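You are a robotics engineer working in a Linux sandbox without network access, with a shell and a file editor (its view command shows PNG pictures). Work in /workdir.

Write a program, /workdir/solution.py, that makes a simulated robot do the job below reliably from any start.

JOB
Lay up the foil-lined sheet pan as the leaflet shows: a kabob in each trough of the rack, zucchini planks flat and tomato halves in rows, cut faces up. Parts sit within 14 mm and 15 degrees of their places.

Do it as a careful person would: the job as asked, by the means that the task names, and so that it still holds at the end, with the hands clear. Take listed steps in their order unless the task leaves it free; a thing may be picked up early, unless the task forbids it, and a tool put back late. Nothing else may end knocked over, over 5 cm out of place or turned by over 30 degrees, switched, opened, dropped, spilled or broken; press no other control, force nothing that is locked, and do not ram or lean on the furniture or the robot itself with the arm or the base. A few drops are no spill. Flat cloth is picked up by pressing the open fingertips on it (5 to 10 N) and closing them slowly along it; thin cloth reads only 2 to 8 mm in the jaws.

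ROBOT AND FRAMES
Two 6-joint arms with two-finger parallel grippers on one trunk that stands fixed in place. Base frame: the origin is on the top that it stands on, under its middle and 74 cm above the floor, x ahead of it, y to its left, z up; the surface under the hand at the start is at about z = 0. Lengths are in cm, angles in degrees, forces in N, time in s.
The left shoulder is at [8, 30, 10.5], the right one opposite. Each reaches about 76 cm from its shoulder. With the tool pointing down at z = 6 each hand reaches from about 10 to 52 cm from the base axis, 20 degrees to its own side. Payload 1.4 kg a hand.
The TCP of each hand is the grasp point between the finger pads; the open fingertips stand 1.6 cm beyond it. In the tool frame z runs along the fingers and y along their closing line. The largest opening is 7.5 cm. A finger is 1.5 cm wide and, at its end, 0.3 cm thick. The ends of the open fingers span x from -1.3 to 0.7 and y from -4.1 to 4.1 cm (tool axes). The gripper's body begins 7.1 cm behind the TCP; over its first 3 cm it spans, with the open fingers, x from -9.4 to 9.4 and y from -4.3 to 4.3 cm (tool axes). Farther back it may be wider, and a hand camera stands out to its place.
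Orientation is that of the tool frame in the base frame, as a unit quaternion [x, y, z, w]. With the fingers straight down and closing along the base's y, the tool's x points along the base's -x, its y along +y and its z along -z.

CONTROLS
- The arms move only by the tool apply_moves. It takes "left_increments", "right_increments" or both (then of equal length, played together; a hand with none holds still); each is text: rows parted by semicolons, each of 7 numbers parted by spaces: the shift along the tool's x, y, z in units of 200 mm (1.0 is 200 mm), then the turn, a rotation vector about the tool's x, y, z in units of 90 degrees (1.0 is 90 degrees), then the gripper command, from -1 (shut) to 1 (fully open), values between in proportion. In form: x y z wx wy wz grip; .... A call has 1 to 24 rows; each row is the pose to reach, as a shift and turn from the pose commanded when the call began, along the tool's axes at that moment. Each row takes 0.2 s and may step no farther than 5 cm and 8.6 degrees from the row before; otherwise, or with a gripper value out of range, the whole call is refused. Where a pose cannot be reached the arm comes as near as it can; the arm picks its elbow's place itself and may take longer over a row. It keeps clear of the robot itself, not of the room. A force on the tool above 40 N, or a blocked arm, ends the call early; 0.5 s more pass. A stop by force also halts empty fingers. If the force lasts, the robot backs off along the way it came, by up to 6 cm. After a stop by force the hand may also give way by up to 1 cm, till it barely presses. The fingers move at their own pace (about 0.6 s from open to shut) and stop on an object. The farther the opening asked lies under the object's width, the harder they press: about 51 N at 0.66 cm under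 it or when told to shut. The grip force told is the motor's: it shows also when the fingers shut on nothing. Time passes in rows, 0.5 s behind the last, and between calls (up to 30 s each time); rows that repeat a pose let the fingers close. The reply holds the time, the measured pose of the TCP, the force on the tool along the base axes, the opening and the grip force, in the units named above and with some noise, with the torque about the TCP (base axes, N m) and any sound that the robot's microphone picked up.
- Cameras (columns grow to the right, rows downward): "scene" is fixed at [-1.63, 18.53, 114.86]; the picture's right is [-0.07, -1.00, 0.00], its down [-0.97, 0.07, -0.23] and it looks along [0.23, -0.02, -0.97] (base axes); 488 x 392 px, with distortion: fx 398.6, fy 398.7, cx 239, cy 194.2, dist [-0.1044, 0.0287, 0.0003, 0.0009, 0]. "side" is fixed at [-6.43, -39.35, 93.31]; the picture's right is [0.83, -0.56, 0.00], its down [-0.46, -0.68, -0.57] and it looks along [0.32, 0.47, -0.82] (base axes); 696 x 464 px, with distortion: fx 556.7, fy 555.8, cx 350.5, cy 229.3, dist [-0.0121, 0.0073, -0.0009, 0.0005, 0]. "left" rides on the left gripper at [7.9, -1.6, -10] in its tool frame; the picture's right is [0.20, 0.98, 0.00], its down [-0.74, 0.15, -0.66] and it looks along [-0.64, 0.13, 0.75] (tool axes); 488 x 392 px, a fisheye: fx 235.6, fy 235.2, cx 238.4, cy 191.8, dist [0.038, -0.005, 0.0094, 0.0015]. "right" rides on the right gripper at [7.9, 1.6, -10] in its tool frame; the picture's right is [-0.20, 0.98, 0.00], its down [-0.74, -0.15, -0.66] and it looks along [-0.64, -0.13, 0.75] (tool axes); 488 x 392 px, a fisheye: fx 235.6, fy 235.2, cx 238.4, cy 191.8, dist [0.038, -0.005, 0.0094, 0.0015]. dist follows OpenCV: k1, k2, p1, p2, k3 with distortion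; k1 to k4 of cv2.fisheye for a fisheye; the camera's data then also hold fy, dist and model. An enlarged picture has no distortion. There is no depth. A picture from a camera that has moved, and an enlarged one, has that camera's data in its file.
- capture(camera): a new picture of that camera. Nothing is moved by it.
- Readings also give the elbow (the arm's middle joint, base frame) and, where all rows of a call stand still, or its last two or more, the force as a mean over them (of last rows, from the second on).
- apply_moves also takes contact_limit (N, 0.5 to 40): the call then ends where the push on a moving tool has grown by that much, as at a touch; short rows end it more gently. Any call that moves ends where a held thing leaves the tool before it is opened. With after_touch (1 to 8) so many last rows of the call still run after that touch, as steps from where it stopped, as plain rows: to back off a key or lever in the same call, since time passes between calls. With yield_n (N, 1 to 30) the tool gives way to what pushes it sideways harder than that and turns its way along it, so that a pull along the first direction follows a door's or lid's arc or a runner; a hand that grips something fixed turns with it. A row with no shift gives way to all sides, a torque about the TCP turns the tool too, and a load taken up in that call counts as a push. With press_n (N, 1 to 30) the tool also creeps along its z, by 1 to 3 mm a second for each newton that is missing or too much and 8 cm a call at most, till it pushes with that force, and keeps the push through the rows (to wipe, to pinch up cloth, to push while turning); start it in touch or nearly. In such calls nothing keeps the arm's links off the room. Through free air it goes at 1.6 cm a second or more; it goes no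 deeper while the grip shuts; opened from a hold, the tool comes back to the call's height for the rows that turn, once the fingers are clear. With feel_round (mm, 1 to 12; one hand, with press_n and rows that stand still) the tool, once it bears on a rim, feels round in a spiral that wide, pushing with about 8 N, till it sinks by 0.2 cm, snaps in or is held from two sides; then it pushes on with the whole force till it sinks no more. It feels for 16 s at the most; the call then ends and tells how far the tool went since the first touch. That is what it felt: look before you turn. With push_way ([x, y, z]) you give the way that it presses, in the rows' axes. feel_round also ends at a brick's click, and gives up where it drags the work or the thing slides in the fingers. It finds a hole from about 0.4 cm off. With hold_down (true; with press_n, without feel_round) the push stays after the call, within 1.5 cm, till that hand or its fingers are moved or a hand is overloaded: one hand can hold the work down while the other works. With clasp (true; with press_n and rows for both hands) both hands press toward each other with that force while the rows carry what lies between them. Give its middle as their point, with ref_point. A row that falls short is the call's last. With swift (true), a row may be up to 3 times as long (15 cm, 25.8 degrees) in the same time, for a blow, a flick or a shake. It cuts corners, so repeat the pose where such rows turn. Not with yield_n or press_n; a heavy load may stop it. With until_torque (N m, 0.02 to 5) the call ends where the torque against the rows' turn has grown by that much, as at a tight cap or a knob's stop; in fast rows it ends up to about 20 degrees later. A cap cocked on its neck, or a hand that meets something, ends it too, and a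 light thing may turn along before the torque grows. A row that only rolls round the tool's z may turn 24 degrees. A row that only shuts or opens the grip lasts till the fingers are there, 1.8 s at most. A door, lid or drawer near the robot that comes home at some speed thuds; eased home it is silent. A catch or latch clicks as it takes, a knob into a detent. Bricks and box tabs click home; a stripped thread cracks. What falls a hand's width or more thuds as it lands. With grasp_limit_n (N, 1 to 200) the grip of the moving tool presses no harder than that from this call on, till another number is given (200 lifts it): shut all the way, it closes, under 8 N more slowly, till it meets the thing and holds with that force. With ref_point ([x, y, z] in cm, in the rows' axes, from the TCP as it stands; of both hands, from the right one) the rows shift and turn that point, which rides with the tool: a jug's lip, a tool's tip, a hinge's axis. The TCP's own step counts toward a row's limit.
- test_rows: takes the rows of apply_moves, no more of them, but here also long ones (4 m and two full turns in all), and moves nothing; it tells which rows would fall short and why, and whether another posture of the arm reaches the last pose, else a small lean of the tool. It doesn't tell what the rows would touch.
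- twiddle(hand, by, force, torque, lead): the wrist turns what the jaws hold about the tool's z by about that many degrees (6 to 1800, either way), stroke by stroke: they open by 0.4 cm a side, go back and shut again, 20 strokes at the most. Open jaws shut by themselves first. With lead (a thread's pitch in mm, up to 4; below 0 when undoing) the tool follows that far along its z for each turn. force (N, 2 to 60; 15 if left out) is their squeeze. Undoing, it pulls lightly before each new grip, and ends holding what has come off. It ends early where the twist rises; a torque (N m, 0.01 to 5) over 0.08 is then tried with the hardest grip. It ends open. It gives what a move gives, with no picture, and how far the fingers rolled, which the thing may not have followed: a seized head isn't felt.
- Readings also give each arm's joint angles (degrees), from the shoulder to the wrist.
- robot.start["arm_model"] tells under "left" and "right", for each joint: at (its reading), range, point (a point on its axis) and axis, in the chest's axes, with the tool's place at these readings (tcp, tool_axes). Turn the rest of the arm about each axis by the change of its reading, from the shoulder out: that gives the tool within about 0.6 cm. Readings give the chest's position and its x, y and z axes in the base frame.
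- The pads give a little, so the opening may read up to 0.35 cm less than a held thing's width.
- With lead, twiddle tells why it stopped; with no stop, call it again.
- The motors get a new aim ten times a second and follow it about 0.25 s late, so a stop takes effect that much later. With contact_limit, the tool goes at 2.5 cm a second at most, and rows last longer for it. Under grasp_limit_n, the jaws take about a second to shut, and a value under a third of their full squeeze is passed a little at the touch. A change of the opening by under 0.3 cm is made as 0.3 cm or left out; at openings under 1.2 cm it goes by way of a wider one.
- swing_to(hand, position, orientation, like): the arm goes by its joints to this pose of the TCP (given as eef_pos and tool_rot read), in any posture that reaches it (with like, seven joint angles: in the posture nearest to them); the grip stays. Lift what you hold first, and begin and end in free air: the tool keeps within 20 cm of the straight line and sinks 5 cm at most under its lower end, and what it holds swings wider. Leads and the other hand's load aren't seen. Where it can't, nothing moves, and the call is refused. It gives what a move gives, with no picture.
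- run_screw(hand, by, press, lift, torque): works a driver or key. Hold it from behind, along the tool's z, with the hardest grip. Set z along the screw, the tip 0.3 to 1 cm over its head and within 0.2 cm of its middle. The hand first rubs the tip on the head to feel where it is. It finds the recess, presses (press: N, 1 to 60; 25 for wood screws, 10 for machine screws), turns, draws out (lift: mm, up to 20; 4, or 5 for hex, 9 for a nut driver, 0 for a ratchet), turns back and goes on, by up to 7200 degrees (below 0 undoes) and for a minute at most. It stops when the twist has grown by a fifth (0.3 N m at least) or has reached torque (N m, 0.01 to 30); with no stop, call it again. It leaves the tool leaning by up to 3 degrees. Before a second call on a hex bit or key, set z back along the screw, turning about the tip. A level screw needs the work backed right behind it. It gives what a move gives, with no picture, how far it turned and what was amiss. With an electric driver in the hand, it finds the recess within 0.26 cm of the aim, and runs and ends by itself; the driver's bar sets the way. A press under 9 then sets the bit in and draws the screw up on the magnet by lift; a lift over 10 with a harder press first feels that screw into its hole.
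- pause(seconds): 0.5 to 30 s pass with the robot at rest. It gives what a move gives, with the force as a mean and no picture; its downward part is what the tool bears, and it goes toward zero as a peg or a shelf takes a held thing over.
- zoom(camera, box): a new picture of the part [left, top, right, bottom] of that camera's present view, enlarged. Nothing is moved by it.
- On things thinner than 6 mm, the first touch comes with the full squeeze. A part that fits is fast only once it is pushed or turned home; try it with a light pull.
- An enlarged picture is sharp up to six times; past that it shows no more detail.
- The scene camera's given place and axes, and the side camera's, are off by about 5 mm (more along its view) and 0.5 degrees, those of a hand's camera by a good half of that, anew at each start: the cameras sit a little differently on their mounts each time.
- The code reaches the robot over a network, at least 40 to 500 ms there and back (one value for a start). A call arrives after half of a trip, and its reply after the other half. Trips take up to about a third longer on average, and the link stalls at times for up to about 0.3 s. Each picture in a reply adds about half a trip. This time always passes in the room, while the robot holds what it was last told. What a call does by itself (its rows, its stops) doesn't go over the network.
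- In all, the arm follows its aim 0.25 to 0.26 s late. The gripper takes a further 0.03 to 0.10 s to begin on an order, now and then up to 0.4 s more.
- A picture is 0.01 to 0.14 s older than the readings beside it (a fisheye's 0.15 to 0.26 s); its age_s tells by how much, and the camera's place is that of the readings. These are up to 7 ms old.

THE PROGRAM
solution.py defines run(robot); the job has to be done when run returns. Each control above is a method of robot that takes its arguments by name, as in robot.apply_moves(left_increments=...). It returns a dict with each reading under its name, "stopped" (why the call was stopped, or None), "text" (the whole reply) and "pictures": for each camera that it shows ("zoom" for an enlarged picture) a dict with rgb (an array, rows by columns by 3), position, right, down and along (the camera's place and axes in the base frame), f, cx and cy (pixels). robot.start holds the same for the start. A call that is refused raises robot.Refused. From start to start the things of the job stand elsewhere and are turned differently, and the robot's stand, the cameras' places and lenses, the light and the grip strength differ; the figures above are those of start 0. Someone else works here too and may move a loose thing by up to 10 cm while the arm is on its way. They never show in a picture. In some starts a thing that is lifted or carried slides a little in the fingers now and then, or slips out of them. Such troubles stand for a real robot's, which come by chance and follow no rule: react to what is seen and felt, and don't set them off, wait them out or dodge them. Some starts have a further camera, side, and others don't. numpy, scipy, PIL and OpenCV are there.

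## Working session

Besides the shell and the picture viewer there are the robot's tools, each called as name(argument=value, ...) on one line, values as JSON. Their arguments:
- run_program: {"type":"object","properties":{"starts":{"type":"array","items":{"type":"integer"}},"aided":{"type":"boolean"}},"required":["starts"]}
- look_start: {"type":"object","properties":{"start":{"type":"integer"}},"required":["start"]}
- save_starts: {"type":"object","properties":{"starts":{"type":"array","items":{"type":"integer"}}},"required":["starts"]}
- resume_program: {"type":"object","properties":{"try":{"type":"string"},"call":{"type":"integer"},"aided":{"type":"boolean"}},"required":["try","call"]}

Start 0 reads:
time_s: 0.0
left_eef_pos: [39.83, 29.73, 13.28]
left_tool_rot: [-0.002, 1.0, -0.003, 0.002]
left_wrist_force: [0.5, 0.0, 0.0]
left_torque: [0.0, 0.03, -0.02]
left_grip_width: 7.51
left_gripper_force: 0.1
left_joint angles: [0.2, 24.8, 0.0, 72.4, 82.6, 89.7, 0.4]
left_elbow: [19.11, 29.9, 34.5]
right_eef_pos: [39.83, -29.78, 13.11]
right_tool_rot: [0.003, 1.0, 0.003, 0.002]
right_wrist_force: [-0.4, 0.5, -0.1]
right_torque: [0.02, -0.03, 0.0]
right_grip_width: 7.51
right_gripper_force: 0.0
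right_joint angles: [0.2, 24.8, 0.0, 72.8, 82.2, 89.7, 0.5]
right_elbow: [19.1, -30.0, 34.49]
chest position: [0.01, 0.0, 10.5]
chest axes: [[1.0, 0.0, 0.0], [0.0, 1.0, 0.0], [0.0, 0.0, 1.0]]
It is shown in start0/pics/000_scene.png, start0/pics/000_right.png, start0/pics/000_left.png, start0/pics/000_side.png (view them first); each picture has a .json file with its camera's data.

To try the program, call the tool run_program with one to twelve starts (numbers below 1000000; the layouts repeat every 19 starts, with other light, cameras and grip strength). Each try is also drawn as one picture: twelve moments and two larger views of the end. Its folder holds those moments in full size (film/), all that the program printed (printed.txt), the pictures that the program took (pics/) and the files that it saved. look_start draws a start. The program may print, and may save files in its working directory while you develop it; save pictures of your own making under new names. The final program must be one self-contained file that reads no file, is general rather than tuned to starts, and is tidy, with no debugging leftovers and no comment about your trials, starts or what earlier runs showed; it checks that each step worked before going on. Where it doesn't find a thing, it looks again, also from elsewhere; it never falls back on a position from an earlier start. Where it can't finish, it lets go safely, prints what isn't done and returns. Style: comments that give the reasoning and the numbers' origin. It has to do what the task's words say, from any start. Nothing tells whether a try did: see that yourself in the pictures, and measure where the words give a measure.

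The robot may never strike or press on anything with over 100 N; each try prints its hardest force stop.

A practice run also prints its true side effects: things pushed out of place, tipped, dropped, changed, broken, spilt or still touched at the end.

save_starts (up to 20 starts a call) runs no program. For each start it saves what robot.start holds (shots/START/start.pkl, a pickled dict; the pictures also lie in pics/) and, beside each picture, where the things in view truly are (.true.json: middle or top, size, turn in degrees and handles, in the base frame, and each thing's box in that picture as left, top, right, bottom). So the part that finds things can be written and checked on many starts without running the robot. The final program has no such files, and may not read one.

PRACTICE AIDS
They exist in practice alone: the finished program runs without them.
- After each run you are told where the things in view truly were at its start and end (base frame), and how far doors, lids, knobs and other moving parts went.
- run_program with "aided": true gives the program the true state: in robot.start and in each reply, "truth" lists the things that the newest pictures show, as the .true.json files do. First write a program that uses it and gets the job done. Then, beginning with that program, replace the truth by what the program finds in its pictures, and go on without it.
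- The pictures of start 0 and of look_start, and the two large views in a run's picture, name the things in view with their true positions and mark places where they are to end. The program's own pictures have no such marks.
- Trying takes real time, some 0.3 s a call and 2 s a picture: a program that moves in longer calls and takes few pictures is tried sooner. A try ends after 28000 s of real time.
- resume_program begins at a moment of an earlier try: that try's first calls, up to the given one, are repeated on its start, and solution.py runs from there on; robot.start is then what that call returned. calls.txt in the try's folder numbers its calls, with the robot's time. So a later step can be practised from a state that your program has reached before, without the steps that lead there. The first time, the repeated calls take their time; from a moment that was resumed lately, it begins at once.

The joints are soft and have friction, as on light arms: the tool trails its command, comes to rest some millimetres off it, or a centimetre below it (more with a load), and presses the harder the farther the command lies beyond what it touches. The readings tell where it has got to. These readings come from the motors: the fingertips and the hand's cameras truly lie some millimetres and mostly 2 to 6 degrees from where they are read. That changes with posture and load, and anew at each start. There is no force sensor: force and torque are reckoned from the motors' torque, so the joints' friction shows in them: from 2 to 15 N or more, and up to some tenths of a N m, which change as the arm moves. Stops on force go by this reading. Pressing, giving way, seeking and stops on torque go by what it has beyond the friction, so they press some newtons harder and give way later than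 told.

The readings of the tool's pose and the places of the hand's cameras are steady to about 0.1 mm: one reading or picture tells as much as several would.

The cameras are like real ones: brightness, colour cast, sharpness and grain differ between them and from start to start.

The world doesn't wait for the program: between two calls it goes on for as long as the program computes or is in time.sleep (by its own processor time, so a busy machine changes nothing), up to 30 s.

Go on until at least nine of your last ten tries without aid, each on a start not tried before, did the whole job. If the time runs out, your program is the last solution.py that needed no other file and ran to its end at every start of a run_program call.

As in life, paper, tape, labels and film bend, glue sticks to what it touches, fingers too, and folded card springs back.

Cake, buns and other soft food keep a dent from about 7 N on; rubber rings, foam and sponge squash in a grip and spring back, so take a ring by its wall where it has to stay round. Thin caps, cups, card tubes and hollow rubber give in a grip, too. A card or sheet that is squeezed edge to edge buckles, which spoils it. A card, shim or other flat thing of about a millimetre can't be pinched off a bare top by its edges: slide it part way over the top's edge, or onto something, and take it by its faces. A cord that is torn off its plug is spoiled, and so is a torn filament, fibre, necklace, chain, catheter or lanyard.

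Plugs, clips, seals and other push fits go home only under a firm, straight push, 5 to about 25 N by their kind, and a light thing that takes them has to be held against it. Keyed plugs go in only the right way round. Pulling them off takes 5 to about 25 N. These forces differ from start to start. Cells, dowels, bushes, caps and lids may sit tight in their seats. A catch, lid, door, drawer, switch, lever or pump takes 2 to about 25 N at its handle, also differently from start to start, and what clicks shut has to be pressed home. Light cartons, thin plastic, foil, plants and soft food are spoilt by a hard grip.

```bash
cd /workdir; ls -laR . | head -50; cat start0/pics/*.json; nproc; python3 -c "import cv2,scipy,numpy;print(cv2.__version__,scipy.__version__,numpy.__version__)"
```

```text
.:
total 16
drwxr-xr-x  4 agent agent 4096 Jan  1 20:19 .
drwxr-xr-x 22 root  root  4096 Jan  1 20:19 ..
drwxr-xr-x  2 agent agent 4096 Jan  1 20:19 pics
drwxr-xr-x  3 agent agent 4096 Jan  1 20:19 start0

./pics:
total 8
drwxr-xr-x 2 agent agent 4096 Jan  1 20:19 .
drwxr-xr-x 4 agent agent 4096 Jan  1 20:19 ..

./start0:
total 12
drwxr-xr-x 3 agent agent 4096 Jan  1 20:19 .
drwxr-xr-x 4 agent agent 4096 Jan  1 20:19 ..
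drwxr-xr-x 2 agent agent 4096 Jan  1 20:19 pics

./start0/pics:
total 1484
drwxr-xr-x 2 agent agent   4096 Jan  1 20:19 .
drwxr-xr-x 3 agent agent   4096 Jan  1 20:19 ..
-rw-r--r-- 1 agent agent    269 Jan  1  1970 000_left.json
-rw-r--r-- 1 agent agent 338609 Jan  1  1970 000_left.png
-rw-r--r-- 1 agent agent    269 Jan  1  1970 000_right.json
-rw-r--r-- 1 agent agent 279748 Jan  1  1970 000_right.png
-rw-r--r-- 1 agent agent    274 Jan  1  1970 000_scene.json
-rw-r--r-- 1 agent agent 295069 Jan  1  1970 000_scene.png
-rw-r--r-- 1 agent agent    274 Jan  1  1970 000_side.json
-rw-r--r-- 1 agent agent 572866 Jan  1  1970 000_side.png
{"position": [31.99, 27.98, 23.32], "right": [-0.206, 0.9785, -0.0073], "down": [0.7363, 0.1598, 0.6576], "along": [0.6446, 0.1301, -0.7534], "f": 235.6, "cx": 238.4, "cy": 191.8, "fy": 235.2, "dist": [0.038, -0.005, 0.0094, 0.0015], "model": "fisheye", "age_s": 0.226}{"position": [31.94, -28.12, 23.03], "right": [0.2078, 0.9781, 0.004], "down": [0.7358, -0.159, 0.6582], "along": [0.6445, -0.1339, -0.7529], "f": 235.6, "cx": 238.4, "cy": 191.8, "fy": 235.2, "dist": [0.038, -0.005, 0.0094, 0.0015], "model": "fisheye", "age_s": 0.207}{"position": [-1.63, 18.53, 114.86], "right": [-0.0729, -0.9973, 0.0], "down": [-0.9702, 0.0709, -0.2318], "along": [0.2311, -0.0169, -0.9728], "f": 398.6, "cx": 239.0, "cy": 194.2, "fy": 398.7, "dist": [-0.1044, 0.0287, 0.0003, 0.0009, 0], "model": "radial", "age_s": 0.02}{"position": [-6.43, -39.35, 93.31], "right": [0.8258, -0.564, 0.0], "down": [-0.4627, -0.6774, -0.5719], "along": [0.3225, 0.4722, -0.8203], "f": 556.7, "cx": 350.5, "cy": 229.3, "fy": 555.8, "dist": [-0.0121, 0.0073, -0.0009, 0.0005, 0], "model": "radial", "age_s": 0.024}2
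4.12.0 1.16.1 2.3.5
```

View /workdir/start0/pics/000_scene.png

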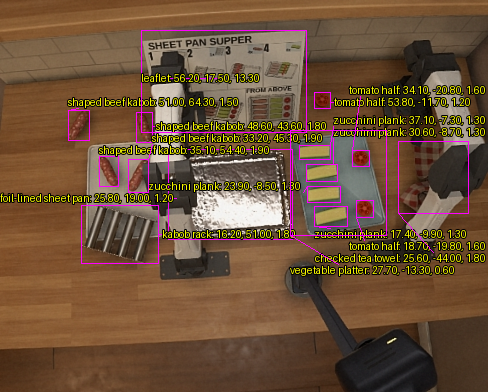

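View /workdir/start0/pics/000_side.png

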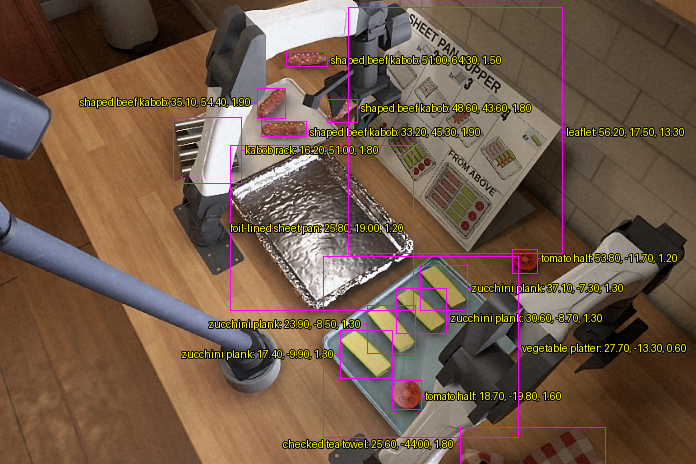

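View /workdir/start0/pics/000_left.png

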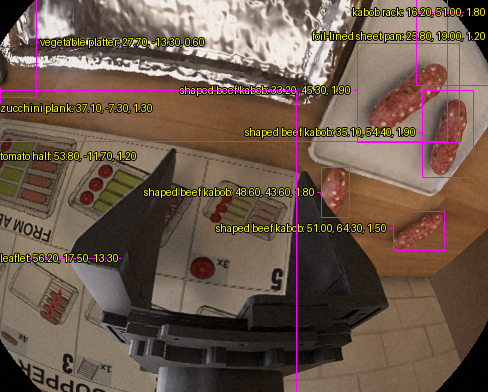

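View /workdir/start0/pics/000_right.png

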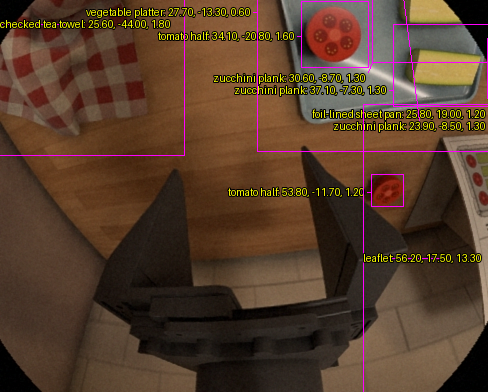

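save_starts(starts=[0,1,2,3,4,5,6,7,8,9,10,11,12,13,14,15,16,17,18])

```text
shots/0: start.pkl, pics/000_scene.true.json, pics/000_right.true.json, pics/000_left.true.json, pics/000_side.true.json
shots/1: start.pkl, pics/000_scene.true.json, pics/000_right.true.json, pics/000_left.true.json, pics/000_side.true.json
shots/2: start.pkl, pics/000_scene.true.json, pics/000_right.true.json, pics/000_left.true.json, pics/000_side.true.json
shots/3: start.pkl, pics/000_scene.true.json, pics/000_right.true.json, pics/000_left.true.json, pics/000_side.true.json
shots/4: start.pkl, pics/000_scene.true.json, pics/000_right.true.json, pics/000_left.true.json, pics/000_side.true.json
shots/5: start.pkl, pics/000_scene.true.json, pics/000_right.true.json, pics/000_left.true.json, pics/000_side.true.json
shots/6: start.pkl, pics/000_scene.true.json, pics/000_right.true.json, pics/000_left.true.json, pics/000_side.true.json
shots/7: start.pkl, pics/000_scene.true.json, pics/000_right.true.json, pics/000_left.true.json, pics/000_side.true.json
shots/8: start.pkl, pics/000_scene.true.json, pics/000_right.true.json, pics/000_left.true.json, pics/000_side.true.json
shots/9: start.pkl, pics/000_scene.true.json, pics/000_right.true.json, pics/000_left.true.json, pics/000_side.true.json
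shots/10: start.pkl, pics/000_scene.true.json, pics/000_right.true.json, pics/000_left.true.json, pics/000_side.true.json
shots/11: start.pkl, pics/000_scene.true.json, pics/000_right.true.json, pics/000_left.true.json, pics/000_side.true.json
shots/12: start.pkl, pics/000_scene.true.json, pics/000_right.true.json, pics/000_left.true.json, pics/000_side.true.json
shots/13: start.pkl, pics/000_scene.true.json, pics/000_right.true.json, pics/000_left.true.json, pics/000_side.true.json
shots/14: start.pkl, pics/000_scene.true.json, pics/000_right.true.json, pics/000_left.true.json, pics/000_side.true.json
shots/15: start.pkl, pics/000_scene.true.json, pics/000_right.true.json, pics/000_left.true.json, pics/000_side.true.json
shots/16: start.pkl, pics/000_scene.true.json, pics/000_right.true.json, pics/000_left.true.json, pics/000_side.true.json
shots/17: start.pkl, pics/000_scene.true.json, pics/000_right.true.json, pics/000_left.true.json, pics/000_side.true.json
shots/18: start.pkl, pics/000_scene.true.json, pics/000_right.true.json, pics/000_left.true.json, pics/000_side.true.json
```

```bash
cd /workdir; ls shots/0 shots/0/pics; cat shots/0/pics/000_scene.true.json; echo; python3 -c "
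import pickle
s=pickle.load(open('shots/0/start.pkl','rb'))
for k,v in s.items():
    if k=='pictures':
        for c,p in v.items(): print(c,{a:(b if a!='rgb' else b.shape) for a,b in p.items()})
    else: print(k,repr(v))
"
```

```text
shots/0:
pics
start.pkl

shots/0/pics:
000_left.json
000_left.png
000_left.true.json
000_right.json
000_right.png
000_right.true.json
000_scene.json
000_scene.png
000_scene.true.json
000_side.json
000_side.png
000_side.true.json
{"time_s": 0.0, "things": [{"name": "foil-lined sheet pan", "centre": [25.8, 19.0, 1.2], "size": [23.1, 32.6, 2.4], "yaw": 1.0, "tilt": 0, "foot_top_z": [0.0, 2.4], "box": [168, 149, 292, 239]}, {"name": "kabob rack", "centre": [16.2, 51.0, 1.8], "size": [12.4, 18.8, 2.6], "yaw": -18.0, "tilt": 1, "foot_top_z": [0.4, 3.3], "box": [81, 205, 158, 263]}, {"name": "shaped beef kabob", "centre": [35.1, 54.4, 1.9], "size": [10.4, 3.1, 3.1], "yaw": -154.0, "tilt": 0, "foot_top_z": [0.4, 3.5], "box": [99, 156, 118, 186]}, {"name": "zucchini plank", "centre": [17.4, -9.9, 1.3], "size": [9.3, 3.7, 1.8], "yaw": -81.0, "tilt": 0, "foot_top_z": [0.4, 2.2], "box": [314, 206, 347, 226]}, {"name": "shaped beef kabob", "centre": [51.0, 64.3, 1.5], "size": [10.4, 3.1, 3.1], "yaw": -27.0, "tilt": 0, "foot_top_z": [0.0, 3.1], "box": [68, 110, 89, 140]}, {"name": "zucchini plank", "centre": [23.9, -8.5, 1.3], "size": [9.3, 3.7, 1.8], "yaw": -88.0, "tilt": 0, "foot_top_z": [0.4, 2.2], "box": [307, 186, 340, 202]}, {"name": "shaped beef kabob", "centre": [48.6, 43.6, 1.8], "size": [10.4, 3.1, 3.1], "yaw": 17.0, "tilt": 3, "foot_top_z": [-0.1, 3.6], "box": [136, 112, 152, 142]}, {"name": "zucchini plank", "centre": [30.6, -8.7, 1.3], "size": [9.3, 3.7, 1.8], "yaw": -83.0, "tilt": 0, "foot_top_z": [0.4, 2.2], "box": [306, 164, 337, 181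]}, {"name": "shaped beef kabob", "centre": [33.2, 45.3, 1.9], "size": [10.4, 3.1, 3.1], "yaw": 152.0, "tilt": 0, "foot_top_z": [0.4, 3.5], "box": [128, 159, 148, 192]}, {"name": "zucchini plank", "centre": [37.1, -7.3, 1.3], "size": [9.3, 3.7, 1.8], "yaw": -90.0, "tilt": 0, "foot_top_z": [0.4, 2.2], "box": [299, 145, 330, 159]}, {"name": "tomato half", "centre": [18.7, -19.8, 1.6], "size": [4.8, 4.8, 2.3], "yaw": 52.0, "tilt": 0, "foot_top_z": [0.4, 2.7], "box": [356, 200, 373, 217]}, {"name": "tomato half", "centre": [53.8, -11.7, 1.2], "size": [4.8, 4.8, 2.3], "yaw": -72.0, "tilt": 0, "foot_top_z": [0.0, 2.3], "box": [314, 92, 330, 108]}, {"name": "tomato half", "centre": [34.1, -20.8, 1.6], "size": [4.8, 4.8, 2.3], "yaw": -160.0, "tilt": 0, "foot_top_z": [0.4, 2.7], "box": [352, 150, 369, 166]}, {"name": "leaflet", "centre": [56.2, 17.5, 13.3], "size": [42.0, 19.3, 26.5], "yaw": -90.0, "tilt": 0, "foot_top_z": [0.0, 26.5], "box": [141, 30, 306, 132]}, {"name": "checked tea towel", "centre": [25.6, -44.0, 1.8], "corners": [[19.5, -50.2, 1.1], [31.5, -59.5, 1.6], [39.5, -39.7, 0.1], [21.1, -31.4, 0.1]], "top_z": 6.1, "own_corners": [[22.6, -36.0, 0.1], [16.8, -41.8, 1.8], [32.5, -54.5, 0.1], [39.5, -39.7, 0.1]], "lies_open": 0.33, "box": [398, 141, 468, 213]}, {"name": "vegetable platter", "centre": [27.7, -13.3, 0.6], "size": [23.0, 29.0, 1.2], "yaw": -85.0, "tilt": 0, "foot_top_z": [0.0, 1.2], "box": [290, 130, 386, 235]}]}
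stopped None
text 'time_s: 0.0\nleft_eef_pos: [39.83, 29.73, 13.28]\nleft_tool_rot: [-0.002, 1.0, -0.003, 0.002]\nleft_wrist_force: [0.5, 0.0, 0.0]\nleft_torque: [0.0, 0.03, -0.02]\nleft_grip_width: 7.51\nleft_gripper_force: 0.1\nleft_joint angles: [0.2, 24.8, 0.0, 72.4, 82.6, 89.7, 0.4]\nleft_elbow: [19.11, 29.9, 34.5]\nright_eef_pos: [39.83, -29.78, 13.11]\nright_tool_rot: [0.003, 1.0, 0.003, 0.002]\nright_wrist_force: [-0.4, 0.5, -0.1]\nright_torque: [0.02, -0.03, 0.0]\nright_grip_width: 7.51\nright_gripper_force: 0.0\nright_joint angles: [0.2, 24.8, 0.0, 72.8, 82.2, 89.7, 0.5]\nright_elbow: [19.1, -30.0, 34.49]\nchest position: [0.01, 0.0, 10.5]\nchest axes: [[1.0, 0.0, 0.0], [0.0, 1.0, 0.0], [0.0, 0.0, 1.0]]'
time_s 0.0
left_eef_pos [39.83, 29.73, 13.28]
left_tool_rot [-0.002, 1.0, -0.003, 0.002]
left_wrist_force [0.5, 0.0, 0.0]
left_torque [0.0, 0.03, -0.02]
left_grip_width 7.51
left_gripper_force 0.1
left_joint angles [0.2, 24.8, 0.0, 72.4, 82.6, 89.7, 0.4]
left_elbow [19.11, 29.9, 34.5]
right_eef_pos [39.83, -29.78, 13.11]
right_tool_rot [0.003, 1.0, 0.003, 0.002]
right_wrist_force [-0.4, 0.5, -0.1]
right_torque [0.02, -0.03, 0.0]
right_grip_width 7.51
right_gripper_force 0.0
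right_joint angles [0.2, 24.8, 0.0, 72.8, 82.2, 89.7, 0.5]
right_elbow [19.1, -30.0, 34.49]
chest position [0.01, 0.0, 10.5]
chest axes [[1.0, 0.0, 0.0], [0.0, 1.0, 0.0], [0.0, 0.0, 1.0]]
scene {'position': array([ -1.63,  18.53, 114.86]), 'right': array([-0.0729, -0.9973,  0.    ]), 'down': array([-0.9702,  0.0709, -0.2318]), 'along': array([ 0.2311, -0.0169, -0.9728]), 'f': 398.6, 'cx': 239.0, 'cy': 194.2, 'fy': 398.7, 'dist': array([-0.1044,  0.0287,  0.0003,  0.0009,  0.    ]), 'model': 'radial', 'age_s': 0.02, 'rgb': (392, 488, 3)}
right {'position': array([ 31.94, -28.12,  23.03]), 'right': array([0.2078, 0.9781, 0.004 ]), 'down': array([ 0.7358, -0.159 ,  0.6582]), 'along': array([ 0.6445, -0.1339, -0.7529]), 'f': 235.6, 'cx': 238.4, 'cy': 191.8, 'fy': 235.2, 'dist': array([ 0.038 , -0.005 ,  0.0094,  0.0015]), 'model': 'fisheye', 'age_s': 0.207, 'rgb': (392, 488, 3)}
left {'position': array([31.99, 27.98, 23.32]), 'right': array([-0.206 ,  0.9785, -0.0073]), 'down': array([0.7363, 0.1598, 0.6576]), 'along': array([ 0.6446,  0.1301, -0.7534]), 'f': 235.6, 'cx': 238.4, 'cy': 191.8, 'fy': 235.2, 'dist': array([ 0.038 , -0.005 ,  0.0094,  0.0015]), 'model': 'fisheye', 'age_s': 0.226, 'rgb': (392, 488, 3)}
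side {'position': array([ -6.43, -39.35,  93.31]), 'right': array([ 0.8258, -0.564 ,  0.    ]), 'down': array([-0.4627, -0.6774, -0.5719]), 'along': array([ 0.3225,  0.4722, -0.8203]), 'f': 556.7, 'cx': 350.5, 'cy': 229.3, 'fy': 555.8, 'dist': array([-0.0121,  0.0073, -0.0009,  0.0005,  0.    ]), 'model': 'radial', 'age_s': 0.024, 'rgb': (464, 696, 3)}
arm_model {'left': {'at': [0.24, 24.82, 0.0, 72.44, 82.57, 89.66, 0.42], 'range': [[-148.0, 173.0], [-88.0, 118.0], [0.0, 0.0], [2.0, 175.0], [-88.0, 88.0], [2.0, 178.0], [-118.0, 118.0]], 'point': [[6.0, 30.0, -4.09], [8.0, 29.99, 0.0], [8.0, 29.99, 0.0], [19.08, 29.94, 23.96], [44.14, 29.84, 26.82], [48.12, 29.82, 19.43], [44.18, 29.82, 15.89]], 'axis': [[0.0, 0.0, -1.0], [0.0042, 1.0, 0.0], [0.0, 0.0, 0.0], [0.0042, 1.0, 0.0], [0.0042, 1.0, 0.0], [1.0, -0.0042, 0.003], [-0.003, 0.006, 1.0]], 'slides': [False, False, False, False, False, False, False], 'tcp': [39.82, 29.73, 2.78], 'tool_axes': [[-1.0, -0.0031, -0.0029], [-0.0031, 1.0, -0.006], [0.003, -0.006, -1.0]]}, 'right': {'at': [0.2, 24.84, 0.0, 72.83, 82.17, 89.74, 0.49], 'range': [[-148.0, 173.0], [-88.0, 118.0], [0.0, 0.0], [2.0, 175.0], [-88.0, 88.0], [2.0, 178.0], [-118.0, 118.0]], 'point': [[6.0, -30.0, -4.09], [8.0, -29.99, 0.0], [8.0, -29.99, 0.0], [19.09, -29.95, 23.96], [44.17, -29.87, 26.64], [48.14, -29.85, 19.25], [44.2, -29.85, 15.71]], 'axis': [[0.0, 0.0, 1.0], [-0.0035, 1.0, 0.0], [0.0, 0.0, 0.0], [-0.0035, 1.0, 0.0], [-0.0035, 1.0, 0.0], [-1.0, -0.0035, -0.0028], [0.0028, 0.0046, -1.0]], 'slides': [False, False, False, False, False, False, False], 'tcp': [39.84, -29.77, 2.59], 'tool_axes': [[-1.0, 0.0051, -0.0027], [0.0051, 1.0, 0.0046], [0.0028, 0.0046, -1.0]]}}
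```

```bash
cd /workdir; cat > mont.py <<'E'
import sys,cv2,numpy as np
def mont(ims,cols,out,scale=1):
    ims=[cv2.imread(i) if isinstance(i,str) else i for i in ims]
    if scale!=1: ims=[cv2.resize(i,None,fx=scale,fy=scale,interpolation=cv2.INTER_CUBIC if scale>1 else cv2.INTER_AREA) for i in ims]
    h=max(i.shape[0] for i in ims);w=max(i.shape[1] for i in ims)
    rows=(len(ims)+cols-1)//cols
    M=np.zeros((rows*h,cols*w,3),np.uint8)
    for k,i in enumerate(ims):
        M[k//cols*h:k//cols*h+i.shape[0],k%cols*w:k%cols*w+i.shape[1]]=i
    cv2.imwrite(out,M)
if __name__=='__main__':
    mont(sys.argv[4:],int(sys.argv[1]),sys.argv[3],float(sys.argv[2]))
E
mkdir -p v; python3 mont.py 3 1.3 v/a.png shots/{0,1,2,3,4,5,6,7,8}/pics/000_scene.png;python3 mont.py 3 1.3 v/b.png shots/{9,10,11,12,13,14,15,16,17,18}/pics/000_scene.png
```

```text
(no output)
```

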